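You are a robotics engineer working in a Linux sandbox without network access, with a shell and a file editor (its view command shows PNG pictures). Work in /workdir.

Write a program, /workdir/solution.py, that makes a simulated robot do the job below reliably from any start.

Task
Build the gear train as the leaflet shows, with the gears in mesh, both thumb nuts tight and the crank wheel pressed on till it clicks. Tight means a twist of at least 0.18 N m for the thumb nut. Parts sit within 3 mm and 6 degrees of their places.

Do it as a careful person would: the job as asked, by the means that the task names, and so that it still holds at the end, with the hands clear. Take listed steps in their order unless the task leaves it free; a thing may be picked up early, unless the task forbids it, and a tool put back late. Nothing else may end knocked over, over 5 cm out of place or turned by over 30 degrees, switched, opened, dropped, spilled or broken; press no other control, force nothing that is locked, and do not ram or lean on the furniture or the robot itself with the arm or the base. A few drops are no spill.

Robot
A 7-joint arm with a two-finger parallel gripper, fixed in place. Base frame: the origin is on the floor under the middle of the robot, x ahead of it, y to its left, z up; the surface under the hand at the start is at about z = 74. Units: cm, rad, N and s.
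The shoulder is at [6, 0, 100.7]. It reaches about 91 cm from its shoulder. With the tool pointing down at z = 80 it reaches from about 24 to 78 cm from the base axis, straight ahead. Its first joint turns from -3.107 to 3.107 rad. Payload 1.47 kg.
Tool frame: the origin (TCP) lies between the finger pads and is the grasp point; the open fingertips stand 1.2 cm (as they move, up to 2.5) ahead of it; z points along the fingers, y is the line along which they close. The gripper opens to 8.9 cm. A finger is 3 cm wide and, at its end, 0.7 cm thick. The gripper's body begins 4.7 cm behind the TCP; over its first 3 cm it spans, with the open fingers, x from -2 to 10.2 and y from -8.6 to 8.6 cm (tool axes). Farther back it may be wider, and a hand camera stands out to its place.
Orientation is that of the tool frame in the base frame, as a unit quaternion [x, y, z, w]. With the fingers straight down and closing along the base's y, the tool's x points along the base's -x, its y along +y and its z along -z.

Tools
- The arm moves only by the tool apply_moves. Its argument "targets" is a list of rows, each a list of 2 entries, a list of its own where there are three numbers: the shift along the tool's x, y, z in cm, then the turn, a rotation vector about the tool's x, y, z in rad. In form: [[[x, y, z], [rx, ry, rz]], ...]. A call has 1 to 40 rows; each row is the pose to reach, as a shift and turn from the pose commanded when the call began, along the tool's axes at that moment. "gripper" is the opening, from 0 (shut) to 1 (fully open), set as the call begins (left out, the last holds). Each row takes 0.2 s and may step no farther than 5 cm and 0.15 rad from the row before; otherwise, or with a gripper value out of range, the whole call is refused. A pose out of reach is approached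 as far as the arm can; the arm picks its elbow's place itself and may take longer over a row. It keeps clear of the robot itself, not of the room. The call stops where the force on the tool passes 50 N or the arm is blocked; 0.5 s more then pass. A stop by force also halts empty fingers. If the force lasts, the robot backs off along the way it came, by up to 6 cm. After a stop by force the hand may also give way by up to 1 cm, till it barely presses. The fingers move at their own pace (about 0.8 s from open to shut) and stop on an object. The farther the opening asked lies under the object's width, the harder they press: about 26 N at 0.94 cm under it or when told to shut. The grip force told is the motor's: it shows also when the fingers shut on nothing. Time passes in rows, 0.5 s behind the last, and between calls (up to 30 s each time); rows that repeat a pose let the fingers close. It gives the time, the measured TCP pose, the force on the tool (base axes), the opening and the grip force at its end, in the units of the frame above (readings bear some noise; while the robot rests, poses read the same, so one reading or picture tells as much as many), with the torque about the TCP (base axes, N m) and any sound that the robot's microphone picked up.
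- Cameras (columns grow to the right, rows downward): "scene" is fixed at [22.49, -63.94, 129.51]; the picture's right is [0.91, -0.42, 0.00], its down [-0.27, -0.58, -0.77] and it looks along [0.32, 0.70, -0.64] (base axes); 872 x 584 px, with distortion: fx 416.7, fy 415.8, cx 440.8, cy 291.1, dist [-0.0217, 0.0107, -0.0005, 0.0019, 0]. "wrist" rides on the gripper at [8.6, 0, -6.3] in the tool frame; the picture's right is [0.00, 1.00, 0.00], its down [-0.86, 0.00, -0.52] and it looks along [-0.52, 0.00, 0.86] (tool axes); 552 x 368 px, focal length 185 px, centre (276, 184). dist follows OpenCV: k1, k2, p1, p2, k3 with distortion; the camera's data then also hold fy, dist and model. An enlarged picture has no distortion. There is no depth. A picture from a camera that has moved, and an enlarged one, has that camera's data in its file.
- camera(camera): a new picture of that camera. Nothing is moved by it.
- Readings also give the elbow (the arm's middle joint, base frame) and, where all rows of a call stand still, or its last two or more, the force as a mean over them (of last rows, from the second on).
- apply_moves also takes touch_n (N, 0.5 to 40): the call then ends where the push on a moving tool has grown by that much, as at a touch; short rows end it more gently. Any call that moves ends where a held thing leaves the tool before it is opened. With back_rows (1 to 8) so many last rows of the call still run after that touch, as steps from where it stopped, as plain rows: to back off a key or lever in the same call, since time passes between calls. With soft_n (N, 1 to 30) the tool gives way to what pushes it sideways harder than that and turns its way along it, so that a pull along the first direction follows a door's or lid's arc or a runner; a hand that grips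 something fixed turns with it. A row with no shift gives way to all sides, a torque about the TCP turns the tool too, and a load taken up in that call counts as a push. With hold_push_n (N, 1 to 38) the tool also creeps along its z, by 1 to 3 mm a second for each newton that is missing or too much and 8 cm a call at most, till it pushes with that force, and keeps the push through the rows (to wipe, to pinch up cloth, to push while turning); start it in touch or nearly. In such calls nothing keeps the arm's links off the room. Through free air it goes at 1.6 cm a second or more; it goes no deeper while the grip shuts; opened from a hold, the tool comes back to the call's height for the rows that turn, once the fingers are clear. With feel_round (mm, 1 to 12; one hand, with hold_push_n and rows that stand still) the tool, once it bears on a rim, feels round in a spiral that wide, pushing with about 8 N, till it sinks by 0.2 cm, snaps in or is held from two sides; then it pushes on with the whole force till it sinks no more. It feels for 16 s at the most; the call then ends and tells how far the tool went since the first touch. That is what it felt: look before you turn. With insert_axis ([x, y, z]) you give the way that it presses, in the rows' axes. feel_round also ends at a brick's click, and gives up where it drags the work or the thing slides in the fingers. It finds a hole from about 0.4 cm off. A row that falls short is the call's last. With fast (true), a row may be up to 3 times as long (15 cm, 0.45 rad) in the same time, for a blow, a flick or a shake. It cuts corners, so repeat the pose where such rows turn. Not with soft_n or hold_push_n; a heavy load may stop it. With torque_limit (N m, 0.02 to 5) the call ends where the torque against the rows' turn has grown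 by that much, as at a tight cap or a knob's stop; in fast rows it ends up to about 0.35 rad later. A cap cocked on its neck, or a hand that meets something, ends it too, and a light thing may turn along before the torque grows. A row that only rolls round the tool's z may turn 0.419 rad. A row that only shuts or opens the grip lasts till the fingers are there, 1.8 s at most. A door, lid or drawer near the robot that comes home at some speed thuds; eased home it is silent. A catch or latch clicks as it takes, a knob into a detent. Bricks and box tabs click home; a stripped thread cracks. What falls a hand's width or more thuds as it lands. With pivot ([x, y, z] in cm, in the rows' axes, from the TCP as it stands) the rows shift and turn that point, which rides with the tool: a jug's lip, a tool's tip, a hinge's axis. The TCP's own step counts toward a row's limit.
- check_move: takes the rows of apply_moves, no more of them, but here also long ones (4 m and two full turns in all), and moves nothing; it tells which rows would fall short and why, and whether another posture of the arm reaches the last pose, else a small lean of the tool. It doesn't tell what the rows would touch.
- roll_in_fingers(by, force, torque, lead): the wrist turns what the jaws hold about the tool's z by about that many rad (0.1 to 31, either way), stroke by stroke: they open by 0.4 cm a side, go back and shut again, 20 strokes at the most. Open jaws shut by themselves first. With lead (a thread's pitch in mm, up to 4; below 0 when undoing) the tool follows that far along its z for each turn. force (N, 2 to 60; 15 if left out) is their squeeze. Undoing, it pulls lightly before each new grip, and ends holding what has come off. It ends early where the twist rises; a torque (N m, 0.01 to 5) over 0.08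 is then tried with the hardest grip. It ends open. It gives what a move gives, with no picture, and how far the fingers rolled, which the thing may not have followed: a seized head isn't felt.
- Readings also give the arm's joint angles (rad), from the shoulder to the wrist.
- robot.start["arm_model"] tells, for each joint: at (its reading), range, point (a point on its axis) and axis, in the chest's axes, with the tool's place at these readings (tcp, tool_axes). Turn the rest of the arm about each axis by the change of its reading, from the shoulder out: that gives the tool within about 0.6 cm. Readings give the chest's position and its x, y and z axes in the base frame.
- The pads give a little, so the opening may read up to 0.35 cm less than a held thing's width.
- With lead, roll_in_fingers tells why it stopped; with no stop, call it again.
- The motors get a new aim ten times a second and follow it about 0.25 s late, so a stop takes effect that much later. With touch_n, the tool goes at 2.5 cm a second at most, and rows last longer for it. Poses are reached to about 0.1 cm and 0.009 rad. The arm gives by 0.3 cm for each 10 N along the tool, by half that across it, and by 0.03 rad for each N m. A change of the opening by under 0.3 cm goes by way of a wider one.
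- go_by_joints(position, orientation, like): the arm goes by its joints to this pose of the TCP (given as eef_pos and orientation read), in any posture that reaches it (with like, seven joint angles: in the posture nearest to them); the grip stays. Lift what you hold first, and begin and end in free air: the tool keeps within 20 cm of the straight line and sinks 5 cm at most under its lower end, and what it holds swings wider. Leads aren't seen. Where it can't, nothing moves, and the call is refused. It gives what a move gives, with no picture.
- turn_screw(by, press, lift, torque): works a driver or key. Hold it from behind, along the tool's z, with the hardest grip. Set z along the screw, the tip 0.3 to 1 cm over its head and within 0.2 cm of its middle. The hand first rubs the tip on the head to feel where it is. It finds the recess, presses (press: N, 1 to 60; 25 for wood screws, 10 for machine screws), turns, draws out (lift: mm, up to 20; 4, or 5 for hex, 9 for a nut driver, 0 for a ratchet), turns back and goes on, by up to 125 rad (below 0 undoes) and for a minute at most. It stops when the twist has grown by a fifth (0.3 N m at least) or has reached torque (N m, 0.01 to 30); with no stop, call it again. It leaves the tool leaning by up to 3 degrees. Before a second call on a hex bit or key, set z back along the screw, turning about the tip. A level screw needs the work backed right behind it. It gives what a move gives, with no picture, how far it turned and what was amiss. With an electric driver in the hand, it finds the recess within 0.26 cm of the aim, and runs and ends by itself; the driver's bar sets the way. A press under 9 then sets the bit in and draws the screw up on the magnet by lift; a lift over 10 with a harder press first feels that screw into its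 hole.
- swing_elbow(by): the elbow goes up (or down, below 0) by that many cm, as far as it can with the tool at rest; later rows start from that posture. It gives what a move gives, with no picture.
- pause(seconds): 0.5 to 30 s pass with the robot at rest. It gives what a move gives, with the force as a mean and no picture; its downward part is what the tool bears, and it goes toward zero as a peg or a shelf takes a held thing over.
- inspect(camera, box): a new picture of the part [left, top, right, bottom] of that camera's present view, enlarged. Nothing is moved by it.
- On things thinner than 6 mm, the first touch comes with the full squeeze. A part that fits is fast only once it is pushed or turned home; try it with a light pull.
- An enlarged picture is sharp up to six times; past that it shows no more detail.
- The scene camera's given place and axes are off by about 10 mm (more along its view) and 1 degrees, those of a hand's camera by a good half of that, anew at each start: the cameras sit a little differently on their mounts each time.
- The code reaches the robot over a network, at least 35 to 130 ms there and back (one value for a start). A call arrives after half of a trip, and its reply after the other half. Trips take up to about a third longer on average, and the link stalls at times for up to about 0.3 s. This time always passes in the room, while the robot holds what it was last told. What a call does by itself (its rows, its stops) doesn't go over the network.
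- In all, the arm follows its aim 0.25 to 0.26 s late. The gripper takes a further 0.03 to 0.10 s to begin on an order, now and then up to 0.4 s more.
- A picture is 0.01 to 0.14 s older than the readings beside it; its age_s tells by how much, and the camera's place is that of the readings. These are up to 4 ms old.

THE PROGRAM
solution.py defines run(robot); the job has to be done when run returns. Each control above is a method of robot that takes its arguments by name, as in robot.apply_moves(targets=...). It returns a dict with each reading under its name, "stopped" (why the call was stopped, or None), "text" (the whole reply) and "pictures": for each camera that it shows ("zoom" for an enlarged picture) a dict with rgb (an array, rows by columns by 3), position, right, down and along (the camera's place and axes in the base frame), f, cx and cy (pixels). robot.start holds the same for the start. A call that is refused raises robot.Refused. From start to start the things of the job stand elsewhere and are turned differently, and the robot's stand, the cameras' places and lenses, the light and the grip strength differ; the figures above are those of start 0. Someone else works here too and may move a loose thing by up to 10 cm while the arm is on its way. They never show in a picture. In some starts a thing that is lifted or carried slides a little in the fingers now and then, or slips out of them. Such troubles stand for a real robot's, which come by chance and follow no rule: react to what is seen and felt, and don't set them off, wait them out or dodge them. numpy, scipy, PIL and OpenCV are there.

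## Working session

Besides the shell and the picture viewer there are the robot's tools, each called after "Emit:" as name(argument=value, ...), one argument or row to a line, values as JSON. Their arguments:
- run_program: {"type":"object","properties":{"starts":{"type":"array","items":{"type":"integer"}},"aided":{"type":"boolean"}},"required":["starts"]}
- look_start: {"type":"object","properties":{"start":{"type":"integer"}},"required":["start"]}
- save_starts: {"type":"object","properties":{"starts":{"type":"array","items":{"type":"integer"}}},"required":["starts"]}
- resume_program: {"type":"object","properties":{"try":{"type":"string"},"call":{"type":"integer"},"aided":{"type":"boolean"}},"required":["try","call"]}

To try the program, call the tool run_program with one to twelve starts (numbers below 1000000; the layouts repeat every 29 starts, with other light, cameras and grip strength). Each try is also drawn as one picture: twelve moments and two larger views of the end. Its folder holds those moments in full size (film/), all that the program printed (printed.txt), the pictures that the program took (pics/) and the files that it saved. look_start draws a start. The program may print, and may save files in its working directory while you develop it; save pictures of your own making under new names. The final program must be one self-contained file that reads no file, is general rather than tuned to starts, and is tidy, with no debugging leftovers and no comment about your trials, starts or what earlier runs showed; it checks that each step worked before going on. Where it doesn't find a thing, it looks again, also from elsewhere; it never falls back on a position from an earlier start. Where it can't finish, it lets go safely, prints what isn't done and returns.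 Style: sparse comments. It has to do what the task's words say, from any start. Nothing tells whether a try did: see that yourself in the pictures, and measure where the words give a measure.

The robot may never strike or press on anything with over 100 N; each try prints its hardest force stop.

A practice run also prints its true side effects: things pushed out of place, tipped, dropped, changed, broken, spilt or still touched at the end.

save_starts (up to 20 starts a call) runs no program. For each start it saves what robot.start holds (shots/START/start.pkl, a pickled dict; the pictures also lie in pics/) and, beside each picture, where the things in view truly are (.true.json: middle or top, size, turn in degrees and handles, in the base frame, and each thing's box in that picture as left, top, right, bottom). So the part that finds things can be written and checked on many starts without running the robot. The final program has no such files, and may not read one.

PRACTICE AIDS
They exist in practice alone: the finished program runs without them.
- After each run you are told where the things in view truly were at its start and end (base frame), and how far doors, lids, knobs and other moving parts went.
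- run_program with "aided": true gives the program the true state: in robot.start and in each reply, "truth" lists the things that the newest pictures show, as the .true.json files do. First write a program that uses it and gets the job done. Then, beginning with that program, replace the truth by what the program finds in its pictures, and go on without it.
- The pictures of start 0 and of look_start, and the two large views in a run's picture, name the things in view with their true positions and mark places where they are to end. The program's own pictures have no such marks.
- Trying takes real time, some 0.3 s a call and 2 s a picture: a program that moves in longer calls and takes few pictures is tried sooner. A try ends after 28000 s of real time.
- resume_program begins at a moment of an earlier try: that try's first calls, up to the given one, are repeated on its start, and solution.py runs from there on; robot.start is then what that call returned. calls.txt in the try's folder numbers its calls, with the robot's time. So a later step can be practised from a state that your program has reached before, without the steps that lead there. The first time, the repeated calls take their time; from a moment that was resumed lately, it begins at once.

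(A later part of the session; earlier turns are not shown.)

```bash
cd /workdir; cat src/c_view.py
```

```text
# Pictures and the fitting of shapes to them.

def sample(image, pixels):
    return map_coordinates(image, [pixels[..., 1], pixels[..., 0]], order=1, mode="nearest")


def folded(z, fold):
    return z if fold == 1 else z * z / (np.abs(z) + 1e-9)


def smear(field, sigma):
    real, imag = (cv2.GaussianBlur(np.float32(part), (0, 0), sigma) for part in (field.real, field.imag))
    field = (real + 1j * imag) * np.float32(2.5 * sigma)
    return field / np.maximum(1, np.abs(field))


def peaks(merit, apart_by, least, count):
    found = np.argwhere((merit == maximum_filter(merit, 2 * int(apart_by) + 1)) & (merit > least))
    return found[np.argsort(-merit[tuple(found.T)])[:count]]


def ranked(found):
    return sorted(found, key=lambda entry: -entry[0])


def best(found):
    """The (score, pose) with the highest score."""
    return max(found, key=lambda entry: entry[0], default=(0.0, None))


class View:
    def __init__(self, picture, tool, gap, mount, cover=()):
        self.rgb, self.tool, self.gap, self.mount, self.cover = picture["rgb"], tool, gap, mount, cover
        self.f, self.centre = picture["f"], np.array([picture["cx"], picture["cy"]]) - 0.5
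        self.size = np.array(self.rgb.shape[1::-1])
        light = cv2.GaussianBlur(np.log(self.rgb.astype(np.float32) + 25), (0, 0), 1.0)
        gy, gx = np.gradient(light, axis=(0, 1))
        slope = gx + 1j * gy
        self.slopes = {fold: (slope ** fold).mean(2) for fold in (1, 2)}
        power = np.abs(self.slopes[2])
        across = np.exp(0.5j * np.angle(self.slopes[2]))
        across[(across.conj() * self.slopes[1]).real < 0] *= -1
        rows, cols = np.indices(power.shape, np.float32)
        crest = np.ones(power.shape, bool)
        for way in (across, -across):
            crest &= power >= cv2.remap(power, cols + way.real, rows + way.imag, cv2.INTER_LINEAR,
                                        borderMode=cv2.BORDER_REPLICATE)
        self.crests = crest * across * power / (power + 0.012 ** 2)
        self.spreads = {}

    @property
    def camera(self):
        return self.tool @ self.mount

    def pixel(self, points, camera=None):
        p = place(inv(self.camera if camera is None else camera), points)
        return self.centre + self.f * p[..., :2] / np.maximum(p[..., 2:], 1e-3)

    def onto(self, pixels, z):
        camera = self.camera
        ray = np.c_[(pixels - self.centre) / self.f, np.ones(len(pixels))] @ camera[:3, :3].T
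        return camera[:3, 3] + ray * (z - camera[2, 3]) / np.minimum(ray[:, 2:], -1e-3)

    def scale(self, point):
        return self.f / np.linalg.norm(self.camera[:3, 3] - point)

    def sees(self, points):
        pixels = self.pixel(points)
        free = ((pixels > 2) & (pixels < self.size - 3)).all(1)
        local, eye = place(inv(self.tool), points), self.mount[:3, 3]
        for x in (-1.7, 0.0, 1.7):
            share = (x - eye[0]) / (local[:, 0] - eye[0] + 1e-9)
            _, y, z = (eye + share[:, None] * (local - eye)).T
            side, above = np.abs(y) - self.gap / 2, fingertip(self.gap) + 0.2 - z
            free &= ~((share > 0) & (share < 1) & (above > 0) & (side > 0) & (side < 1.1 + 0.5 * above))
        for drum in self.cover:
            free &= ~behind(points, self.camera[:3, 3], drum)
        return free

    def edges(self, shape, T):
        """The shape's edges in sight, and what share of its near side they are."""
        edges = shape.edges(place(inv(T), self.camera[:3, 3]))
        seen = self.sees(place(T, edges[:, 0]))
        return edges[seen], seen.mean()

    def spread(self, sigma, fold):
        """The edges' normals, smeared by sigma pixels; folded twice, light and dark side count alike."""
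        sigma = 1.4 ** round(np.log(max(sigma, 1.0)) / np.log(1.4))
        if (sigma, fold) not in self.spreads:
            self.spreads[sigma, fold] = smear(folded(self.crests, fold), sigma)
        return self.spreads[sigma, fold]

    def shrunk(self, by):
        cx, cy = (self.centre + 0.5) / by
        rgb = cv2.resize(self.rgb, None, fx=1 / by, fy=1 / by, interpolation=cv2.INTER_AREA)
        return View(dict(rgb=rgb, f=self.f / by, cx=cx, cy=cy), self.tool, self.gap, self.mount, self.cover)

    def colour(self, points):
        cols, rows = np.round(self.pixel(points)).astype(int).clip(0, self.size - 1).T
        return np.median(self.rgb[rows, cols], axis=0) + 5.0


def scores(views, shape, T, slack, shifts=np.zeros((1, 3))):
    """For each shift of the pose, the share of the shape's edges that the pictures show within slack cm."""
    total, weight = np.zeros(len(shifts)), 0.0
    for view in views:
        edges, share = view.edges(shape, T)
        if len(edges) < 8:
            continue
        local = inv(view.camera) @ T
        p, d = place(local, edges[:, 0]), edges[:, 1] @ local[:3, :3].T
        normals = np.exp(1j * np.angle((d[:, :2] - p[:, :2] / p[:, 2:] * d[:, 2:]) @ (1j, -1))) ** shape.fold
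        x, y, z = np.float32(shifts @ view.camera[:3, :3]).T[:, :, None] + np.float32(p.T[:, None])
        zoom, (cx, cy) = np.float32(view.f) / z, np.float32(view.centre)
        field = view.spread(slack * view.scale(T[:3, 3]), shape.fold)
        found = cv2.remap(field[..., None].view(np.float32), cx + zoom * x, cy + zoom * y, cv2.INTER_NEAREST)
        total += share / len(edges) * (found.reshape(len(shifts), -1) @ np.complex64(normals).view(np.float32))
        weight += share
    return total / max(weight, 0.25)


def best_shift(views, shape, T, step, shifts):
    found = scores(views, shape, T, 0.6 * step, shifts)
    return found.max(), shifted(T, shifts[found.argmax()])


def search(views, shape, T, reach, step, turns=(0.0,), axes=np.eye(3)[:2]):
    """The best pose on a grid of shifts along some axes and of turns about the shape's own."""
    shifts = grid(*[span(reach, step)] * len(axes)) @ axes
    return best([best_shift(views, shape, T @ pose(turn=turn * UP if np.isscalar(turn) else turn), step, shifts)
                 for turn in turns])


def trace(view, shape, T, window):
    """For each edge of the shape, the nearest like edge of the picture within window cm."""
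    edges, _ = view.edges(shape, T)
    points = edges[:, 0]
    pixels = view.pixel(place(T, points))
    normals = unit(view.pixel(place(T, points + 0.01 * edges[:, 1])) - pixels)[:, ::-1] * (-1, 1)
    reach = max(2.5, window * view.scale(T[:3, 3]))
    offsets = span(reach, 0.5)
    line = pixels[:, None] + offsets[:, None] * normals[:, None]
    turned = (normals @ (1, -1j))[:, None] ** shape.fold
    strength = (sample(view.slopes[shape.fold], line) * turned).real.clip(0) ** (1 / shape.fold)
    left, mid, right = strength[:, :-2], strength[:, 1:-1], strength[:, 2:]
    merit = (mid >= left) * (mid > right) * mid / (mid + 0.03) * np.exp(-(offsets[1:-1] / reach) ** 2)
    pick = (np.arange(len(points)), merit.argmax(1))
    bend = np.minimum(left[pick] - 2 * mid[pick] + right[pick], -1e-9)
    offset = offsets[1:-1][pick[1]] + 0.25 * ((left[pick] - right[pick]) / bend).clip(-1, 1)
    found = pixels + offset[:, None] * normals
    weight = (merit[pick] > 0) * mid[pick] ** 2 / (mid[pick] ** 2 + 0.015 ** 2)
    return points, found, normals, weight


def solve(misfit, weights, x, doubt, soft):
    """Robust least squares; doubt is how far each unknown may be from zero."""
    for _ in range(4):
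        r = misfit(x)
        J = np.array([misfit(x + d) - r for d in 1e-4 * np.eye(len(x))]).T / 1e-4
        w = weights / (1 + (r / soft) ** 2) / 4
        x = x - np.linalg.solve(J.T @ (w[:, None] * J) + np.diag(doubt ** -2), J.T @ (w * r) + x / doubt ** 2)
    return x


def fit(views, shape, T, doubt, window=0.3, axes=np.eye(3)):
    """Refines a pose by shifts along and turns about the given axes; gives its score too."""
    doubt = np.maximum(doubt, 1e-5)
    x = np.zeros(6)

    def moved(x):
        return pose(T[:3, 3] + axes @ x[:3], axes @ x[3:]) @ pose(turn=rotvec(T))

    for reach in (window, window / 2, window / 4):
        traces = [trace(view, shape, moved(x), reach) for view in views]

        def misfit(x):
            U = moved(x)
            return np.concatenate([((view.pixel(place(U, p)) - found) * normals).sum(1)
                                   for view, (p, found, normals, _) in zip(views, traces)])

        soft = max(0.7, reach / 3 * views[0].scale(T[:3, 3]))
        x = solve(misfit, np.concatenate([t[3] for t in traces]), x, doubt, soft)
    return scores(views, shape, moved(x), 0.05)[0], moved(x)


def calibrate(views, base):
    """Corrects the camera's mount, which the views share, so that they all agree on the base."""
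    mount = views[0].mount
    given = mount.copy()
    starts = [search([view], BASE, base, 1.6, 0.2, span(0.04, 0.02))[1] for view in views]
    starts = [fit([view], BASE, T, (1, 1, 1, 0.02, 0.02, 0.05), 0.5)[1] for view, T in zip(views, starts)]
    doubt = np.array([0.6, 0.6, 0.6, 0.015, 0.015, 0.015, 2, 2, 0.003, 0.1, 1])
    x = np.zeros(11)

    def moved(x):
        return flat(base[:3, 3] + x[6:9], yaw_of(base) + x[9])

    for window, softs in ((0.15, (30, 8, 2)), (0.3, (2,)), (0.15, (1,)), (0.08, (0.6,))):
        traces = [trace(view, BASE, T, window) for view, T in zip(views, starts)]

        def misfit(x):
            M, T = given @ pose(x[:3], x[3:6]), moved(x)
            return np.concatenate([((view.pixel(place(T, p), view.tool @ M) - found) * normals).sum(1) + x[10]
                                   for view, (p, found, normals, _) in zip(views, traces)])

        for soft in softs:
            x = solve(misfit, np.concatenate([t[3] for t in traces]), x, doubt, soft)
        mount[:] = given @ pose(x[:3], x[3:6])
        starts = [moved(x)] * len(views)
    return scores(views, BASE, moved(x), 0.05)[0], moved(x)


def sweep(views, shape, floor, area, cell, count, turns):
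    """Likely poses of a shape standing on the floor anywhere in the area (two corners)."""
    z = floor + np.median(shape.face[:, 0, 2])
    low = np.array(area[0], float)
    blocks = np.ceil((area[1] - low) / (8 * cell)).astype(int)
    probes = np.r_[low, z] + cell * grid(*(4 + 8 * np.arange(n) for n in blocks), [0])
    votes, watchers = np.zeros(8 * blocks, complex), 0
    for view in views:
        rows, cols = np.nonzero(np.abs(view.crests) > 0.3)
        crest, pixels = view.crests[rows, cols], np.c_[cols, rows]
        points = view.onto(pixels, z)
        along = (view.onto(pixels + np.c_[crest.imag, -crest.real], z) - points)[:, :2] @ (1, 1j)
        index = np.rint((points[:, :2] - low) / cell).astype(int)
        keep = ((index >= 0) & (index < votes.shape)).all(1) & view.sees(points)
        np.add.at(votes, tuple(index[keep].T), folded(along[keep] / cell, shape.fold))
        watchers = watchers + view.sees(probes)
    votes = smear(votes / np.kron(np.maximum(watchers, 1).reshape(blocks), np.ones((8, 8))), 1.0)
    half = int(shape.radius / cell) + 2
    merit, turned = np.full(votes.shape, -1.0), np.zeros(votes.shape)
    for turn in turns:
        at, along = (shape.face[:, i, :2] @ (1, 1j) * np.exp(1j * turn) for i in (0, 1))
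        kernel = np.zeros((2 * half + 1,) * 2, np.complex64)
        index = np.rint(np.array([at.real, at.imag]) / cell).astype(int) + half
        np.add.at(kernel, tuple(index), (along / np.abs(along)) ** shape.fold / len(along))
        found = sum(cv2.filter2D(part(votes).copy(), -1, part(kernel).copy(), borderType=cv2.BORDER_CONSTANT)
                    for part in (np.real, np.imag))
        turned[found > merit] = turn
        merit = np.maximum(merit, found)
    return [flat((*(low + cell * p), floor), turned[tuple(p)]) for p in peaks(merit, 1.2 / cell, 0.1, count)]


def hunt(views, part, at, reach, rise):
    """The pose of a part that lies anyhow within reach of a place, up to rise cm over the table."""
    shape, rough = part.shape, part.shape.rough
    blurred = [view.shrunk(4 if shape is BRIDGE else 8) for view in views]
    step = max(0.22, 1.5 / blurred[0].scale(np.r_[at, TABLE]))
    shifts = grid(span(reach, step), span(reach, step), span(rise / 2, step))
    fine = 1.4 * step / part.size
    if shape is BRIDGE:
        attitudes = grid(np.arange(0, np.pi, fine), span(0.4, fine), span(1.2, 0.6))
    else:
        attitudes = [(yaw, lean, 0) for lean in np.linspace(0, np.pi, int(np.pi / fine) + 1)
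                     for yaw in np.arange(0, 2 * np.pi, fine / max(np.sin(lean), 0.01))]
    found = []
    for turn in Rotation.from_euler("ZYX", attitudes).as_rotvec():
        T = pose(turn=turn) @ pose(-part.middle)
        T = shifted(T, (*at, TABLE + rise / 2 - place(T, rough.hull)[:, 2].min()))
        found.append(best_shift(blurred, rough, T, step, shifts))
    starts = []
    for _, T in ranked(fit(blurred, rough, T, (1, 1, 1, 0.2, 0.2, 0.2), 2 * step) for _, T in ranked(found)[:40]):
        if len(starts) < 4 and all(np.abs((T - other)[:3, 2:]).max() > 0.15 for other in starts):
            starts.append(T)
    starts = [search(views, shape, U, 0.2, 0.1, shape.spins, np.eye(3)) for T in starts for U in (T, T @ part.flip)]
    log('  hunt', part.name, at, 'rough', ranked(found)[0][0], [s for s, _ in starts]) #D
    return best(fit(views, shape, T, (0.3, 0.3, 0.3, 0.1, 0.1, 0.1), 0.2) for _, T in starts)


def novelties(before, after, z, size, cell=0.4):
    """Scored places at this height where the later pictures show edges that the earlier ones don't."""
    low = np.array(AREA[0], float)
    votes = np.zeros(((AREA[1] - low) / cell).astype(int))
    probes, watchers = np.r_[low, z] + cell * grid(*map(range, votes.shape), [0]), 0
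    for view in after:
        old = min(before, key=lambda o: np.abs(o.camera - view.camera).sum() + np.abs(o.centre - view.centre).sum())
        rows, cols = np.nonzero(np.abs(view.crests) > 0.3)
        crest, points = view.crests[rows, cols], view.onto(np.c_[cols, rows], z)
        known = (sample(old.spread(2, 2), old.pixel(points)) * folded(crest, 2).conj()).real
        index = np.rint((points[:, :2] - low) / cell).astype(int)
        keep = ((index >= 0) & (index < votes.shape)).all(1) & view.sees(points) & old.sees(points)
        length = (np.abs(crest) - 3 * known.clip(0)).clip(0) * np.linalg.norm(points - view.camera[:3, 3], axis=1) / view.f
        np.add.at(votes, tuple(index[keep].T), length[keep])
        watchers = watchers + view.sees(probes)
    votes /= np.maximum(watchers, 1).reshape(votes.shape)
    merit = cv2.GaussianBlur(votes, (0, 0), 0.7 * size / cell) * size / cell ** 2
    return [(merit[tuple(p)], low + cell * p) for p in peaks(merit, (size + 1) / cell, 0.1, 8)]
```

```bash
cd /workdir; cat src/d_arm.py src/e_bench.py
```

```text
# The arm.

def azimuth(T):
    return np.arctan2(T[1, 3] - SHOULDER[1], T[0, 3] - SHOULDER[0])


def heading_of(T):
    return np.arctan2(T[0, 1], -T[1, 1])


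def wrist_roll(T):
    return wrap(azimuth(T) - heading_of(T))


def in_reach(T):
    fingers, out = T[:3, 2], unit((T[:3, 3] - SHOULDER) * (1, 1, 0))
    wrist = T[:3, 3] - 24.7 * fingers - 7.6 * unit(out - (out @ fingers) * fingers)
    return np.linalg.norm(wrist - SHOULDER) < 63.4


def at_height(T, z, radius=np.inf):
    """The pose moved to this height, and drawn in until it is within reach and radius."""
    T = shifted(T, (z - T[2, 3]) * UP)
    while not in_reach(T) or np.linalg.norm((T[:3, 3] - SHOULDER)[:2]) > radius:
        T = shifted(T, -0.2 * unit((T[:3, 3] - SHOULDER) * (1, 1, 0)))
    return T


class Arm:
    def __init__(self, robot):
        self.robot = robot
        self.read(robot.start)
        eye = robot.start["pictures"]["wrist"]
        self.f, self.centre = eye["f"], np.array([eye["cx"], eye["cy"]])
        self.size = np.array(eye["rgb"].shape[1::-1])
        axes = np.array([eye["right"], eye["down"], eye["along"]]).T
        self.mount = inv(self.at) @ pose(eye["position"], rotvec(axes))

    def read(self, reply):
        self.at = pose(reply["eef_pos"], Rotation.from_quat(reply["orientation"]).as_rotvec())
        self.gap, self.roll = reply["finger_gap"], reply["joint angles"][6]
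        self.stopped = reply.get("stopped") or ""
        return reply

    def turn_to(self, goal):
        """The shortest turn to the goal's heading that keeps the wrist within its range."""
        roll = self.roll + azimuth(goal) - azimuth(self.at)
        turns = wrap(heading_of(goal) - heading_of(self.at)) + 2 * np.pi * np.arange(-1, 2)
        return min(turns, key=lambda turn: abs(turn) + 10 * (abs(turn) > 0.3 and abs(roll - turn) > 2.95))

    def path(self, goal, step):
        start, turn = self.at, self.turn_to(goal)
        shift, lean = goal[:3, 3] - start[:3, 3], rotvec(inv(flat((0, 0, 0), turn) @ start) @ goal)
        count = int(max(1, np.ceil(np.linalg.norm(shift) / step), np.ceil((abs(turn) + np.linalg.norm(lean)) / 0.14)))
        return np.array([flat(start[:3, 3] + k * shift, k * turn) @ pose(turn=rotvec(start)) @ pose(turn=k * lean)
                         for k in np.arange(1, count + 1) / count])

    def follow(self, path, **options):
        start, path = self.at, np.r_[path, path[-1:]]
        swing = len(path) * np.linalg.norm(rotvec(inv(start) @ path[0]))
        for leg in np.array_split(path, max(len(path) // 40, int(swing / 2.8)) + 1):
            rows = [[T[:3, 3].tolist(), rotvec(T).tolist()] for T in inv(start) @ leg]
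            reply = self.read(self.robot.apply_moves(targets=rows, **options))
            start = leg[-1]
            log('  move', start[:3, 3], len(rows), options, 'err', self.at[:3, 3] - start[:3, 3], rotvec(self.at @ inv(start)), reply) #D
            if reply["stopped"]:
                break
        return reply

    def move(self, goal, step=4.0, **options):
        return self.follow(self.path(goal, step), **options)

    def settle(self, goal, within=0.05, lever=0.0):
        """Corrects the pose until a point lever cm from the TCP is this near its place."""
        for _ in range(14):
            off, turn = goal[:3, 3] - self.at[:3, 3], rotvec(goal @ inv(self.at))
            if np.hypot(*off[:2]) + lever * abs(turn[2]) < within and abs(off[2]) < 0.12 and abs(turn).max() < 0.012:
                return
            if self.move(goal)["stopped"]:
                return

    def rise(self, z, **options):
        if self.at[2, 3] < z - 0.5:
            self.move(at_height(self.at, min(z, self.at[2, 3] + 4)), step=2.0, **options)
        if self.at[2, 3] < z - 0.5:
            self.move(at_height(self.at, z), **options)

    def travel(self, goal, **options):
        """To a pose anywhere over the table, by way of a height that clears everything."""
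        self.rise(SAFE)
        above = at_height(goal, max(goal[2, 3], SAFE), 64)
        try:
            self.read(self.robot.go_by_joints(
                position=above[:3, 3].tolist(), orientation=Rotation.from_matrix(above[:3, :3]).as_quat().tolist(),
                like=[azimuth(above), 0.4, 0, 1.6, 0, 1.2, wrist_roll(above)]))
        except self.robot.Refused:
            log('REFUSED', above[:3, 3]) #D
            self.move(above)
        self.move(goal, **options)

    def grip(self, opening):
        self.read(self.robot.apply_moves(targets=[[[0, 0, 0], [0, 0, 0]]], gripper=min(1.0, opening / OPEN)))

    def picture(self, box, cover=()):
        reply = self.robot.inspect(camera="wrist", box=[int(round(b)) for b in box])
        keep(reply, self, cover) #D
        return View(reply["pictures"]["zoom"], self.at, self.gap, self.mount, cover)

    def look(self, point, reach, cover=()):
        """An enlarged picture of what lies within reach cm of the point."""
        p = place(inv(self.at @ self.mount), point)
        half = self.size / 2 * np.clip(2 * self.f * reach / p[2] / self.size[1], 1 / 6, 1)
        middle = np.clip(self.centre + self.f * p[:2] / p[2], half, self.size - half)
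        return self.picture([*(middle - half), *(middle + half)], cover)

    def tiles(self):
        tile = self.size / 3
        return [self.picture([*corner, *(corner + tile)]) for corner in tile * grid(range(3), range(2))]

    def viewpoint(self, point, heading, tilt, distance):
        """The pose from which the camera sees the point a little above the picture's middle."""
        tool = hand((0, 0, 0), heading, tilt)
        tool = shifted(tool, point - place(tool @ self.mount, distance * np.array([0, -0.2, 0.98])))
        return at_height(tool, tool[2, 3])


# What is known of the things on the table.

def outside(points, T, half, rounding=0.0):
    """Level distance to a rounded oblong; below zero within it."""
    out = np.abs(place(inv(T), points)[..., :2]) - half
    return np.linalg.norm(out.clip(0), axis=-1) + out.max(-1).clip(max=0) - rounding


def apart(side, over):
    return np.where((side > 0) & (over > 0), np.hypot(side, over), np.maximum(side, over))


def footprint(part):
    return ((10.6, 1.2), 0.0) if part.shape is BRIDGE else ((0, 0), part.shape.radius)


def drums(part, T):
    """Upright drums that stand in for the part, as far as it hides other things."""
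    z = T[2, 3]
    if part.shape is BRIDGE:
        return [(*place(T, (x, 0, 0))[:2], 1.5, z, z + 0.9) for x in span(9.6, 1.6)]
    return [(*place(T, (x, y, 0))[:2], 1.1 * radius + 0.2, z + low, z + high + 0.1)
            for x, y, radius, low, high in part.shape.solids]


def hand_points(opening, closed):
    """The fingers before and after they close, the underside of the gripper's body, and the wrist."""
    points = [grid(np.linspace(-2, 10.2, 9), span(8.6, 1.72), [-4.7]), ring(4.3, -7.7)[::6, 0]]
    points += [ring(5.1, -z)[::7, 0] for z in range(12, 33, 3)]
    for gap in (opening, closed):
        for above, thick in ((0, 0.75), (0.5, 1.0), (1, 1.4), (2, 1.9), (3.2, 2.5), (4.5, 3.5)):
            sides = gap / 2 + np.array([0, 0.5, 1]) * thick
            points.append(grid(span(1.5, 0.5), np.r_[sides, -sides], [fingertip(gap) - above]))
    return np.concatenate(points)


def has_tone(views, part, T):
    """Whether a spacer at this pose is as dark or as light as it should be."""
    if part.dark is None:
        return True
    own, around = place(T, ring(0.5, part.height)[:, 0]), place(T, ring(2.3, 0)[:, 0])
    tones = [np.log(view.colour(own) / view.colour(around)).mean() for view in views if view.sees(own).all()]
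    return not tones or (np.median(tones) < -0.08) == part.dark


def blobs(views, part, cell=0.2):
    """Scored places where the pictures show a patch of the part's colour and size."""
    white = np.median(np.concatenate([view.rgb[::8, ::8].reshape(-1, 3) for view in views]), 0) + 10
    low = np.array(AREA[0], float)
    size = ((AREA[1] - low) / cell).astype(int)
    middle, radius = (2.0, 1.2) if part.shape is PINION else (0.9, 2.5)
    points = np.r_[low, TABLE + middle] + cell * grid(range(size[0]), range(size[1]), [0])
    votes, watchers = np.zeros(len(points)), np.zeros(len(points))
    for view in views:
        seen = view.sees(points)
        cols, rows = np.rint(view.pixel(points[seen])).astype(int).T
        chroma = np.log((cv2.blur(view.rgb, (3, 3))[rows, cols] + 10.0) / white) @ np.exp(2j * np.pi * np.arange(3) / 3)
        miss = wrap(np.angle(chroma) - np.radians(part.hue)) / np.radians(25)
        votes[seen] += np.exp(-miss ** 4) * np.clip((np.abs(chroma) - 0.2) / 0.3, 0, 1)
        watchers[seen] += 1
    votes = (votes / np.maximum(watchers, 1)).reshape(size)
    distance = np.hypot(*np.meshgrid(*[span(radius + 1.6, cell)] * 2))
    disc, around = distance < radius, (distance > radius + 0.6) & (distance < radius + 1.6)
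    merit = cv2.filter2D(votes, -1, disc / disc.sum() - around / around.sum())
    return [(merit[tuple(p)], low + cell * p) for p in peaks(merit, 2 / cell, 0.12, 5)]


def base_candidates(views):
    """Likely poses of the base; each picture is matched by itself, as the camera's mount may be off."""
    found = []
    for T in sweep(views, BASE, TABLE, AREA, 0.4, 5, np.arange(0, 2 * np.pi, 0.06)):
        near = sorted(views, key=lambda view: -view.edges(BASE, T)[1])[:3]
        matches = [search([view], BASE, T, 1.2, 0.15, span(0.04, 0.02)) for view in near]
        found.append((np.mean([score for score, _ in matches]), matches[0][1]))
    log('base candidates', [(s, T[:3, 3], yaw_of(T)) for s, T in found]) #D
    return [T for score, T in ranked(found) if score > 0.2]


def as_gripped(part, held):
    """The part's pose in the hand once the closing fingers have centred it and set it square."""
    waist, axis = place(held, part.waist * UP), held[:3, 2]
    return pose(waist * (1, 0, 1), np.cross(axis, unit(axis * (1, 0, 1)))) @ pose(-waist) @ held


def plan_release(part, held, points):
    """The tilt of the hand at which the part, let go on the table, best comes to stand; and its cost."""
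    tilts = np.arange(-0.6, 1.41, 0.05)
    ups = np.array([np.sin(tilts), 0 * tilts, -np.cos(tilts)])
    rising = held[:3, 2] @ ups
    lean = np.arccos(np.clip(np.abs(rising) if part.reversible else rising, -1, 1))
    drop = ((place(held, part.shape.hull) @ ups).min(0) - (points @ ups).min(0) + 0.1).clip(0)
    costs = 8 * (lean - 0.3 * part.topple).clip(0) + 4 * (lean > 0.85 * part.topple) + lean + 6 * drop
    return costs.min(), tilts[costs.argmin()]


class Bench:
    def __init__(self):
        self.base = self.leaflet = None
        self.trays = {}     # tray: its pose
        self.loose = {}     # part: its pose
        self.built = {}     # part: its pose on the base
        self.lain = []      # places where things have been seen to lie

    def floor(self, at):
        point = np.r_[at[:2], 0]
        if outside(point, self.base, BASE_HALF) < 0:
            return TABLE + BASE_TOP
        return TABLE + TRAY_FLOOR * any(outside(point, T, tray.half) < 0 for tray, T in self.trays.items())

    def from_pins(self, points):
        return outside(points, self.base, (STUDS[0], 0))

    def parts(self, but=None):
        """The parts that stand about or are built in, with their poses."""
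        known = {**self.loose, **{part: self.base @ T for part, T in self.built.items()}}
        return [(part, T) for part, T in known.items() if part is not but]

    def cover(self, but=None):
        return [drum for part, T in self.parts(but) for drum in drums(part, T)]

    def clearance(self, points, but=None):
        """How far the points are from everything but the floor and one part."""
        z = points[:, 2] - TABLE
        gaps = [apart(outside(points, self.base, BASE_HALF), z - BASE_TOP), apart(self.from_pins(points) - 0.3, z - 6.4)]
        gaps += [apart(outside(points, self.base @ pose((u, 0, 0)), (0, 0), 0.9), z - 4.6) for u in STUDS]
        for tray, T in self.trays.items():
            gaps.append(apart(np.abs(outside(points, T, tray.half - 0.8, 0.8) + 0.15) - 0.15, z - TRAY_RIM))
        for part, T in self.parts(but):
            gaps.append(apart(outside(points, T, *footprint(part)), points[:, 2] - T[2, 3] - part.height))
        if self.leaflet is not None:
            along, before, _ = place(inv(self.leaflet), points).T
            gaps.append(apart(np.abs(along) - 21, 0.8 * (before + 0.73 * z) - 0.3))
        return np.min(gaps)

    def find_furniture(self, views):
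        for tray in TRAYS:
            starts = [search(views, tray, T, 0.6, 0.1, span(0.02, 0.01))[1]
                      for T in sweep(views, tray.outline, TABLE, AREA, 0.4, 3, np.arange(0, np.pi, 0.05))]
            score, T = best(fit(views, tray, T, (1, 1, 0, 0, 0, 0.1), 0.2) for T in starts)
            if score > 0.25:
                self.trays[tray] = T
        behind_base = self.base[:2, 3] + np.array([(12, -40), (34, 40)])
        edges = [fit(views, LEAFLET, T, (1, 0, 0, 0, 0, 0.1), 0.4)
                 for T in sweep(views, LEAFLET, TABLE, behind_base, 0.3, 4, np.pi / 2 + span(0.4, 0.02))]
        edges = [T for score, T in edges if score > 0.8 * max(0.5, best(edges)[0])]
        self.leaflet = min(edges, key=lambda T: T[0, 3], default=self.leaflet)
        log('trays', [(T[:2, 3], yaw_of(T)) for T in self.trays.values()], 'leaflet', self.leaflet is not None and (self.leaflet[:2, 3], yaw_of(self.leaflet))) #D

    def is_free(self, at):
        """Whether a part that isn't yet accounted for could lie here."""
        point = np.r_[at[:2], TABLE]
        if self.leaflet is not None:
            along, before, _ = place(inv(self.leaflet), point)
            if abs(along) < 24 and before < 0.3:
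                return False
        return all(outside(point, T, *footprint(other)) > 0.4 for other, T in self.loose.items())

    def candidates(self, views, part):
        """Poses at which the pictures may show the part standing upright, the likeliest first."""
        shape, found = part.shape, []
        if part.hue is not None:
            for score, at in blobs(views, part):
                T = flat((*at, self.floor(at)))
                found.append((score + 0.3, search(views, shape, T, 1.8, 0.15, shape.spins)[1] if shape is PINION else T))
        else:
            cell, turns = (0.4, np.arange(0, np.pi, 0.06)) if shape is BRIDGE else (0.1, [0])
            for T in sweep(views, shape, TABLE + TRAY_FLOOR / 2, AREA, cell, 12, turns):
                T[2, 3] = self.floor(T[:3, 3])
                near = [view for view in views if view.edges(shape, T)[1] > 0.2]
                if near and self.is_free(T[:3, 3]):
                    _, T = search(near, shape, T, 0.4, 0.1, shape.spins[::2 if shape is CRANK else 1])
                    score, T = fit(near, shape, T, (0.3, 0.3, 0, 0, 0, 0.1 if shape.period else 0), 0.2)
                    found.append((score - 0.2 * (not has_tone(near, part, T)), T))
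        found = [(score, T) for score, T in ranked(found) if score > 0.3]
        log('found', part.name, [(s, T[:3, 3]) for s, T in found[:3]]) #D
        return [T for _, T in found if self.is_free(T[:3, 3]) and self.from_pins(T[:3, 3]) > 1.2]

    def find_parts(self, views, parts):
        """Notes where the parts stand, the easily told ones first."""
        self.loose.clear()
        for part in sorted(parts, key=lambda part: -part.size):
            for T in self.candidates(views, part)[:1]:
                self.loose[part] = T

    def plan_grip(self, part, spot, heading):
        """The hand's pose and opening that take the part with the most room, so that it can be stood upright."""
        upright, axis = lean_of(spot) < 0.01, spot[:3, 2]
        if part.shape is BRIDGE:
            ways = grid(yaw_of(spot) + np.array([0, np.pi]), [0], span(3.6, 1.8), [0])
        elif abs(axis[2]) > 0.98:
            ways = grid(heading + np.radians(np.arange(0, 360, 10)), [0], [0], span(1.0, 0.5))
        else:
            ways = grid(np.arctan2(axis[1], axis[0]) + np.array([0, np.pi]), span(0.3, 0.15), [0], span(1.0, 0.5))
        more = grid(span(0.3, 0.05) if upright else np.arange(-0.6, 1.2, 0.075), (1.4, 0.7))
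        ways = np.c_[np.repeat(ways, len(more), 0), np.tile(more, (len(ways), 1))]
        turn, skew, along, offset, tilt, spare = ways.T
        costs = (0.15 * np.abs(wrap(turn - heading)) + 4 * np.abs(skew) + 0.4 * np.abs(along) + 1.5 * np.abs(offset)
                 + 0.7 * (1.4 - spare) + (10 * np.abs(tilt) + 1.5 * (tilt < -0.12) if upright else np.abs(tilt)))
        hands = {spare: hand_points(part.width + spare, part.width) for spare in (1.4, 0.7)}
        ground = min(place(spot, part.shape.hull)[:, 2].min(), spot[2, 3])
        least, choice = np.inf, (None, None)
        for i in np.argsort(costs):
            if costs[i] >= least:
                break
            turn, skew, along, offset, tilt, spare = ways[i]
            waist = place(spot, (along, 0, part.waist))
            tool = hand(waist, turn + skew, tilt) @ pose((offset, 0, 0.6 - fingertip(part.width)))
            back = max(0, ground + 0.15 - place(tool, hands[spare])[:, 2].min()) / np.cos(tilt)
            tool = tool @ pose((0, 0, -back))
            cost = costs[i] + 8 * max(0, back - 0.35 * upright)
            if back > 0.8 or abs(wrist_roll(tool)) > 2.85 or not in_reach(shifted(tool, 2 * UP)):
                continue
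            if not upright:
                cost += plan_release(part, as_gripped(part, inv(tool) @ spot), hands[1.4])[0]
            if cost < least:
                room = self.clearance(place(tool, hands[spare]), part)
                cost += 4 * max(0, 0.7 - room) + 30 * max(0, 0.2 - room)
            if cost < least:
                least, choice = cost, (tool, part.width + spare)
                chosen = (ways[i], 'back', back, 'room', room, 'cost', cost) #D
        if choice[0] is not None: log('grip', part.name, spot[:3, 3], lean_of(spot), chosen) #D
        return choice

    def plan_set_down(self, part, held, near):
        """The hand's pose that sets the part on a free piece of the table, as upright as it can."""
        points = hand_points(part.width + 1.4, part.width)
        _, tilt = plan_release(part, held, points)
        hull, middle = place(held, part.shape.hull), place(held, part.middle)
        low, high = np.min(self.lain, 0), np.max(self.lain, 0)
        found = []
        for at in grid(np.arange(low[0], high[0], 2.5), np.arange(low[1], high[1], 2.5)):
            spot = flat((*at, self.floor(at)))
            space = self.clearance(spot[None, :3, 3], part)
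            if space < 1.5 + part.width / 2:
                continue
            for turn in (-2.1, -1.57, -1.1, 1.1, 1.57, 2.1):
                tool = hand((0, 0, 0), azimuth(spot) + turn, tilt)
                lowest = min(place(tool, hull)[:, 2].min(), place(tool, points)[:, 2].min() - 0.1)
                tool = shifted(tool, spot[:3, 3] - (*place(tool, middle)[:2], lowest))
                if in_reach(shifted(tool, 8 * UP)):
                    room = self.clearance(place(tool, np.r_[points, hull]), part)
                    effort = 0.03 * np.linalg.norm((tool - near)[:2, 3]) + 0.2 * abs(wrist_roll(tool) - wrist_roll(near))
                    found.append((5 * min(room, 1.0) + 0.5 * min(space, 8) - effort, tool))
        log('set down', part.name, 'tilt', tilt, best(found)[0], best(found)[1] is not None and best(found)[1][:3, 3]) #D
        return best(found)[1]
```

```bash
cd /workdir; cat src/f_job.py
```

```text
# The job.

class Setback(Exception):
    """A step went wrong; the part has to be looked for and taken anew."""


class Job:
    def __init__(self, robot):
        self.robot, self.arm, self.bench = robot, Arm(robot), Bench()
        self.first_views = None
        self.held = None    # pose of the part in the tool's frame
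        self.last = None    # where the part was last known to be
        self.clicked = False

    # Looking.

    def survey(self, again=False):
        stations = ([hand((52, y, TABLE + 30), np.arctan2(y, 46), 0.17) for y in (-24, 24)] if again else
                    [hand((50, y, TABLE + 33), heading) for y, heading in ((-27, np.pi), (0, -2.85), (27, np.pi))])
        views = []
        for station in stations[::-1] if self.arm.at[1, 3] > 0 else stations:
            self.arm.travel(station, gripper=1.0)
            self.arm.settle(station, 0.15)
            views += self.arm.tiles()
        note('survey', again=again) #D
        return views

    def calibrate(self, views):
        """Finds the base, and from several looks at it the camera's true place on the hand."""
        arm, given = self.arm, self.arm.mount.copy()
        for base in base_candidates(views)[:2]:
            looks = [view for view in views if view.edges(BASE, base)[1] > 0.35]
            label = place(base, (0, 2, BASE_TOP))
            for heading, tilt, distance in ((-160, 0, 19), (-90, 0, 18), (-90, 22, 28), (0, -18, 22),
                                            (90, 0, 18), (90, -15, 30)):
                arm.travel(arm.viewpoint(label, np.radians(heading), np.radians(tilt), distance))
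                looks.append(arm.look(label, 11))
            score, self.bench.base = calibrate(looks, base)
            log('calibrated', score, self.bench.base[:3, 3], yaw_of(self.bench.base), arm.mount[:3, 3]) #D
            note('cal', 'gear train base', pose=self.bench.base) #D
            if score > 0.55:
                return True
            arm.mount[:] = given
        return False

    def get_bearings(self):
        bench = self.bench
        self.first_views = views = self.survey()
        if not self.calibrate(views) and not self.calibrate(self.survey(again=True)):
            raise Setback("the base was not found")
        bench.find_furniture(views)
        bench.find_parts(views, PARTS)
        bench.lain = [T[:2, 3] for T in (bench.base, *bench.trays.values(), *bench.loose.values())]

    def locate(self, part):
        """Finds everything anew and looks closely at each place where this part may be."""
        bench, views = self.bench, []
        for again in (False, True):
            views += self.survey(again)
            score, base = best(fit(views, BASE, T, (1, 1, 0, 0, 0, 0.1), 0.5) for T in [bench.base, *base_candidates(views)])
            if score > 0.3:
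                bench.base = base
            bench.loose.clear()
            for view in views:
                view.cover = bench.cover()
            bench.find_furniture(views)
            bench.find_parts(views, [other for other in PARTS if other is not part and other not in bench.built])
            standing = [T[:2, 3] for T in bench.candidates(views, part)[:3]]
            others = [] if again else self.changed_places(views, part)
            tried = []
            for at in standing[:1] + others + standing[1:]:
                if all(np.linalg.norm(at - other) > 2 for other in tried):
                    tried.append(at)
                    if self.examine(part, at):
                        return
        raise Setback("it was not found")

    def changed_places(self, views, part):
        """Where something shows that was not there at first, and where the part was last."""
        bench, found = self.bench, []
        for height in (0.8, 3.0, 5.5):
            found += [(score, at) for score, at in novelties(self.first_views, views, TABLE + height, min(part.size, 5))
                      if bench.is_free(at) and (height < 1 or bench.from_pins(np.r_[at, 0]) < 4)]
        log('novel', ranked(found)[:6], 'last', self.last) #D
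        places = [at for _, at in ranked(found)[:6]]
        return places if self.last is None else [*places[:1], self.last, *places[1:]]

    def examine(self, part, at):
        """Looks from three sides whether the part lies here, and how."""
        arm, bench = self.arm, self.bench
        rise = PIN_TOPS if bench.from_pins(np.r_[at, 0]) < part.size + 3 else 1.6
        point = np.r_[at, TABLE + rise / 2 + min(part.size, 2) / 2]
        views = []
        for turn in (-2.7, -0.9, 1.6):
            arm.travel(arm.viewpoint(point, azimuth(flat(point)) + turn, -0.2, 21), gripper=1.0)
            views.append(arm.look(point, part.size + 2 + rise / 5, bench.cover(part)))
        score, T = hunt(views, part, at, max(2.5, part.size / 2), rise)
        log('examined', part.name, score, T[:3, 3], 'axis', T[:3, 2]) #D
        note('examine', part.name, pose=T, score=score, at=at, rise=rise) #D
        if score < 0.4:
            return False
        if part.reversible and T[2, 2] < 0:
            T = T @ part.flip
        if lean_of(T) < 0.12 - 0.08 * (part.shape is BRIDGE):
            floor = bench.floor(T[:3, 3])
            T = flat((*T[:2, 3], floor if T[2, 3] < floor + 0.15 else T[2, 3]), yaw_of(T))
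        bench.loose[part] = T
        return True

    def measure_base(self, part):
        """Looks where the base stands now."""
        arm, bench = self.arm, self.bench
        near = place(bench.base, (part.along, 0, part.home)) if self.held is None else (arm.at @ self.held)[:3, 3]
        cover = bench.cover(part) + drums(part, flat(near, yaw_of(bench.base)))
        point = place(bench.base, (part.along / 2, 1, BASE_TOP))
        for sight, reach, step, turn in ((11, 0.6, 0.15, 0.03), (40, 12, 0.3, 0.6)):
            view = arm.look(point, sight, cover)
            _, T = search([view], BASE, bench.base, reach, step, span(turn, step / 10))
            score, T = fit([view], BASE, T, (0.5, 0.5, 0, 0, 0, 0.05), 0.25)
            log('base', score, T[:3, 3], yaw_of(T), 'moved', T[:2, 3] - bench.base[:2, 3]) #D
            note('base', 'gear train base', pose=T, score=score) #D
            if score > 0.55:
                bench.base = T
                return
        raise Setback("the base was not where it had been")

    def measure_loose(self, part):
        """Looks from close by where the part lies; gives how far that is from where it was thought to be."""
        shape, spot = part.shape, self.bench.loose[part]
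        view = self.arm.look(place(spot, part.middle), part.size + 1.3)
        _, T = search([view], shape, spot, 0.96, 0.12, shape.spins)
        score, T = fit([view], shape, T, (0.3, 0.3, 0, 0, 0, 0.1 if shape.period or lean_of(spot) > 0.1 else 0), 0.15)
        log('loose', part.name, score, T[:3, 3], yaw_of(T), 'moved', T[:2, 3] - spot[:2, 3]) #D
        note('loose', part.name, pose=T, score=score) #D
        if score < 0.35:
            raise Setback("it was not where it had been seen")
        self.bench.loose[part] = T
        return (T - spot)[:3, 3]

    def measure_held(self, part):
        """Looks how the part sits between the fingers, where it can only have slid along the pads."""
        arm, shape = self.arm, part.shape
        was = arm.at @ self.held
        view = arm.look(place(was, part.middle), min(7.5, part.size + 0.6))
        across, axis = arm.at[:3, 1], was[:3, 2]
        axes = np.array([np.cross(across, axis), across, axis]).T
        spin = {PINION: 0.3, DOUBLE: 0.12, SINGLE: 0.12, CRANK: 0.1, BRIDGE: 0.02}.get(shape, 0)
        spins = span(spin, 0.1 / shape.radius)

        def refined(T, loosely):
            return fit([view], shape, T, (0.3, 0.05, 0.3 * loosely, 0, 0.1 * loosely, min(spin, 0.1)), 0.15, axes)

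        firm, T = refined(search([view], shape, was, 0.3, 0.1, spins, axes.T[:1])[1], False)
        turns = [pitch * was[:3, :3].T @ across + turn * UP for pitch in span(0.3, 0.1) for turn in spins]
        score, slid = refined(search([view], shape, was, 1.2, 0.1, turns, axes.T[[0, 2]])[1], True)
        log('held', part.name, 'firm', firm, (inv(arm.at) @ T)[:3, 3], 'slid', score, (inv(arm.at) @ slid)[:3, 3], 'pitch', rotvec(slid @ inv(was)) @ across, 'was', self.held[:3, 3], 'world', T[:3, 3], yaw_of(T)) #D
        if score > firm + 0.06:
            log('SLID') #D
            firm, T = score, slid
        note('held', part.name, pose=T, was=was, score=firm) #D
        if firm > 0.3:
            self.held = inv(arm.at) @ T

    def check_seat(self, part):
        """Looks whether the part is home on its pin, and notes it as built."""
        arm, bench, shape = self.arm, self.bench, part.shape
        self.measure_base(part)
        home = bench.base @ pose((part.along, 0, part.home))
        view = arm.look(place(home, part.middle), part.size + 1)
        _, T = search([view], shape, home, 0.7, 0.07, [0] if shape is BRIDGE else shape.spins, UP[None])
        score, T = fit([view], shape, T, (0.03, 0.03, 0.3, 0, 0, 0.05 if shape.period else 0), 0.12)
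        log('seated', part.name, score, (inv(home) @ T)[:3, 3], yaw_of(T)) #D
        note('seated', part.name, pose=T, score=score) #D
        if score < 0.35 or np.linalg.norm((T - home)[:3, 3]) > 0.3:
            raise Setback("it was not seen to sit on its pin")
        bench.built[part] = flat((part.along, 0, part.home), yaw_of(inv(bench.base) @ T))

    # Handling.

    def foot(self):
        return (self.arm.at @ self.held)[2, 3] - TABLE

    def check_grip(self, part):
        self.last = place(self.arm.at @ self.held, part.middle)[:2]
        if self.arm.gap < 0.3 or "left the tool" in self.arm.stopped:
            self.held = None
            raise Setback("it slipped from the fingers")

    def carry(self, part, goal, **options):
        """Moves the hand, with the part in it, straight to this pose."""
        reply = self.arm.move(goal, **options)
        self.check_grip(part)
        return reply

    def glide(self, part, goal):
        """Carries the part to over this pose of the hand, as high as the things on the way ask for."""
        arm = self.arm
        path = arm.path(at_height(goal, arm.at[2, 3]), 1.5)
        load = np.r_[hand_points(part.width, part.width), place(self.held, part.shape.hull)]
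        heights = []
        for T in (arm.at, *path):
            points = place(T, load) - T[2, 3] * UP
            z = max([TABLE + 2.8 - points[:, 2].min(), *heights])
            while z < SAFE and self.bench.clearance(points + z * UP, part) < 0.9:
                z += 0.3
            heights.append(z)
        heights[-1] = max(heights[-1], goal[2, 3])
        for i in range(len(path))[::-1]:
            heights[i] = max(heights[i], heights[i + 1] - 1.5 * (i < len(path) - 1))
        if heights[0] > arm.at[2, 3] + 0.3:
            self.carry(part, at_height(arm.at, heights[0]), step=1.0)
        arm.follow(np.array([at_height(T, max(z, arm.at[2, 3])) for T, z in zip(path, heights[1:])]))
        self.check_grip(part)
        if arm.stopped:
            raise Setback("the way was blocked")

    def heading_for(self, part):
        """The hand lies along the row of pins, with the camera toward the base's middle."""
        return yaw_of(self.bench.base) + np.pi * (part.along > 0)

    def pick(self, part):
        arm, bench = self.arm, self.bench
        self.last = place(bench.loose[part], part.middle)[:2]
        heading = self.heading_for(part)
        for attempt in range(5):
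            tool, opening = bench.plan_grip(part, bench.loose[part], heading)
            if tool is None:
                raise Setback("it lies out of reach")
            top = place(bench.loose[part], part.shape.hull)[:, 2].max()
            above = at_height(tool, max(tool[2, 3] + 2, top + 3.2))
            if attempt == 0:
                arm.travel(at_height(tool, max(TABLE + 11, above[2, 3] + 2)), gripper=opening / OPEN)
            else:
                arm.move(at_height(tool, max(TABLE + 11, above[2, 3])), gripper=opening / OPEN)
                arm.settle(above, 0.1)
            off = self.measure_loose(part)
            tool = shifted(tool, off)
            if attempt and np.linalg.norm(off) < 0.25:
                break
            heading = heading_of(tool)
        if arm.move(tool, step=0.3, touch_n=5)["stopped"] and arm.at[2, 3] > tool[2, 3] + 0.35:
            raise Setback("the fingers met something")
        arm.settle(tool, 0.15)
        arm.grip(0)
        if abs(arm.gap - part.width) > 0.4:
            log('BAD GRIP', arm.gap) #D
            arm.grip(opening)
            raise Setback("the fingers did not get hold of it")
        self.held = as_gripped(part, inv(arm.at) @ bench.loose.pop(part))

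    def let_go(self, part, spare):
        self.arm.grip(self.arm.gap + spare)
        self.held = None
        self.arm.rise(max(TABLE + 12, self.arm.at[2, 3] + 4))

    def set_down(self, part):
        tool = self.bench.plan_set_down(part, self.held, self.arm.at)
        if tool is None:
            tool = at_height(self.arm.at, TABLE + 2.5)
        else:
            self.glide(part, tool)
            self.carry(part, shifted(tool, 1.2 * UP), step=1.0)
        self.carry(part, shifted(tool, -0.25 * UP), step=0.15, touch_n=3)
        self.let_go(part, 1.4)

    def take_upright(self, part):
        """Takes the part so that it can go on its pin; one that has tipped over is stood up first."""
        for _ in range(4):
            upright = lean_of(self.bench.loose[part]) < 0.01
            self.pick(part)
            if upright:
                return
            self.set_down(part)
            if not self.examine(part, self.last):
                break
        raise Setback("it could not be stood up")

    # Assembling.

    def seat_of(self, part):
        """Where the held part has to come to rest; a gear is turned so that its teeth meet the gaps of its driver."""
        arm, bench = self.arm, self.bench
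        spot = place(bench.base, (part.along, 0, part.seat))
        if part.shape is BRIDGE:
            return flat(spot, yaw_of(bench.base))
        yaw = yaw_of(arm.at @ self.held) + self.heading_for(part) - heading_of(arm.at)
        if part.shape in (DOUBLE, SINGLE):
            driver = bench.built[PARTS[PARTS.index(part) - 1]]
            meshed = yaw_of(bench.base) + np.pi / 25 - 0.4 * wrap(yaw_of(driver), 2 * np.pi / 10)
            yaw += wrap(meshed - yaw, 2 * np.pi / 25)
        return flat(spot, yaw)

    def over(self, part, seat, foot):
        """The hand's pose that holds the part's foot at this height over its seat."""
        return shifted(seat, (foot - part.seat) * UP) @ inv(self.held)

    def on_pin(self, part):
        off = (inv(self.bench.base) @ self.arm.at @ self.held)[:2, 3] - (part.along, 0)
        return np.linalg.norm(off) < 0.35 and self.foot() < part.entry - 0.3

    def bring(self, part):
        """Carries the part over its pin, and measures both there."""
        for _ in range(3):
            was = self.bench.base
            self.glide(part, self.over(part, self.seat_of(part), PIN_TOPS + 0.6))
            self.measure_base(part)
            if np.linalg.norm((self.bench.base - was)[:2, 3]) < 1:
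                break
        self.measure_held(part)
        if abs(self.arm.gap - part.width) > 0.4:
            raise Setback("it has shifted in the fingers")

    def lower(self, part, push=8):
        """Straight down until the part meets something."""
        goal = shifted(self.arm.at, (part.seat - 0.12 - 0.03 * push - self.foot()) * UP)
        reply = self.carry(part, goal, step=0.15, touch_n=push)
        self.clicked |= part.shape is CRANK and any(sound in reply["text"] for sound in ("snap", "click"))
        log('lowered', part.name, 'foot', self.foot(), 'seat', part.seat, 'entry', part.entry) #D

    def put_on(self, part):
        if self.on_pin(part):
            self.lower(part)
            if self.foot() < part.seat + 0.3:
                return
        for miss in ((0, 0), (0, 0), (0.12, 0), (-0.12, 0), (0, 0.12), (0, -0.12)):
            self.bring(part)
            seat = shifted(self.seat_of(part), self.bench.base[:3, :2] @ miss)
            long = part.shape is BRIDGE
            self.arm.settle(self.over(part, seat, part.entry + 0.5), 0.05 + 0.02 * long, STUDS[0] * long)
            self.check_grip(part)
            self.lower(part)
            for turn in (0.06, 0.06, 0.06, -0.24) * (part.shape in (DOUBLE, SINGLE)):
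                if part.seat + 0.3 < self.foot() < part.entry - 1:
                    seat = seat @ flat((0, 0, 0), turn)
                    self.carry(part, self.over(part, seat, self.foot() + 0.25))
                    self.lower(part)
            if self.foot() < part.seat + 0.3:
                return
        raise Setback("it would not go onto its pin")

    def press(self, part):
        for push in (14, 18):
            if not self.clicked:
                self.carry(part, shifted(self.arm.at, 0.2 * UP))
                self.lower(part, push)

    def tighten(self, part):
        arm = self.arm
        waist = place(arm.at @ self.held, part.waist * UP)
        arm.grip(part.width + 1.2)
        self.held = None
        arm.settle(hand(waist + (fingertip(part.width) - 0.5) * UP, heading_of(arm.at)), 0.06)
        tight = 0
        for _ in range(8):
            arm.read(self.robot.roll_in_fingers(by=31, lead=1.0, torque=0.25))
            log('rolled', arm.at[:3, 3], arm.stopped) #D
            twist = re.search(r"([\d.]+) N m", arm.stopped)
            tight += float(twist[1]) >= 0.2 if twist else "torque asked for" in arm.stopped
            if tight == 2:
                break
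        if not tight:
            raise Setback("it did not come tight")
        arm.rise(TABLE + 12)
        arm.move(hand(arm.at[:3, 3], self.heading_for(part)))

    def mount(self, part):
        if part not in self.bench.loose:
            self.locate(part)
        self.take_upright(part)
        self.put_on(part)
        if part.shape is CRANK:
            self.press(part)
        if part.shape is NUT:
            self.tighten(part)
        else:
            self.let_go(part, 0.8)
        self.check_seat(part)

    def free_hand(self, part):
        """Puts down whatever is still held and lifts the hand clear."""
        if self.held is not None:
            try:
                self.set_down(part)
            except (Setback, self.robot.Refused):
                self.let_go(part, 1.4)
        self.bench.loose.pop(part, None)
        self.arm.rise(SAFE)

    def build(self):
        """Mounts the parts in their order; gives what stood in the way, if anything did."""
        self.get_bearings()
        for part in PARTS:
            setbacks = []
            while part not in self.bench.built:
                try:
                    log('=====', part.name, len(setbacks)) #D
                    self.mount(part)
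                except (Setback, self.robot.Refused) as setback:
                    log('SETBACK', part.name, setback) #D
                    setbacks.append(str(setback))
                    self.free_hand(part)
                    if len(setbacks) == 8 or setbacks.count("it was not found") == 2:
                        raise Setback(f"{part.name}: {setback}")


def run(robot):
    job = Job(robot)
    try:
        job.build()
        print("The gear train is built." if job.clicked else "Built, but the crank wheel was not heard to click.")
    except (Setback, robot.Refused) as setback:
        undone = ", ".join(part.name for part in PARTS if part not in job.bench.built)
        print(f"Stopped ({setback}). Not mounted: {undone}.")
    job.arm.rise(SAFE + 5)
```

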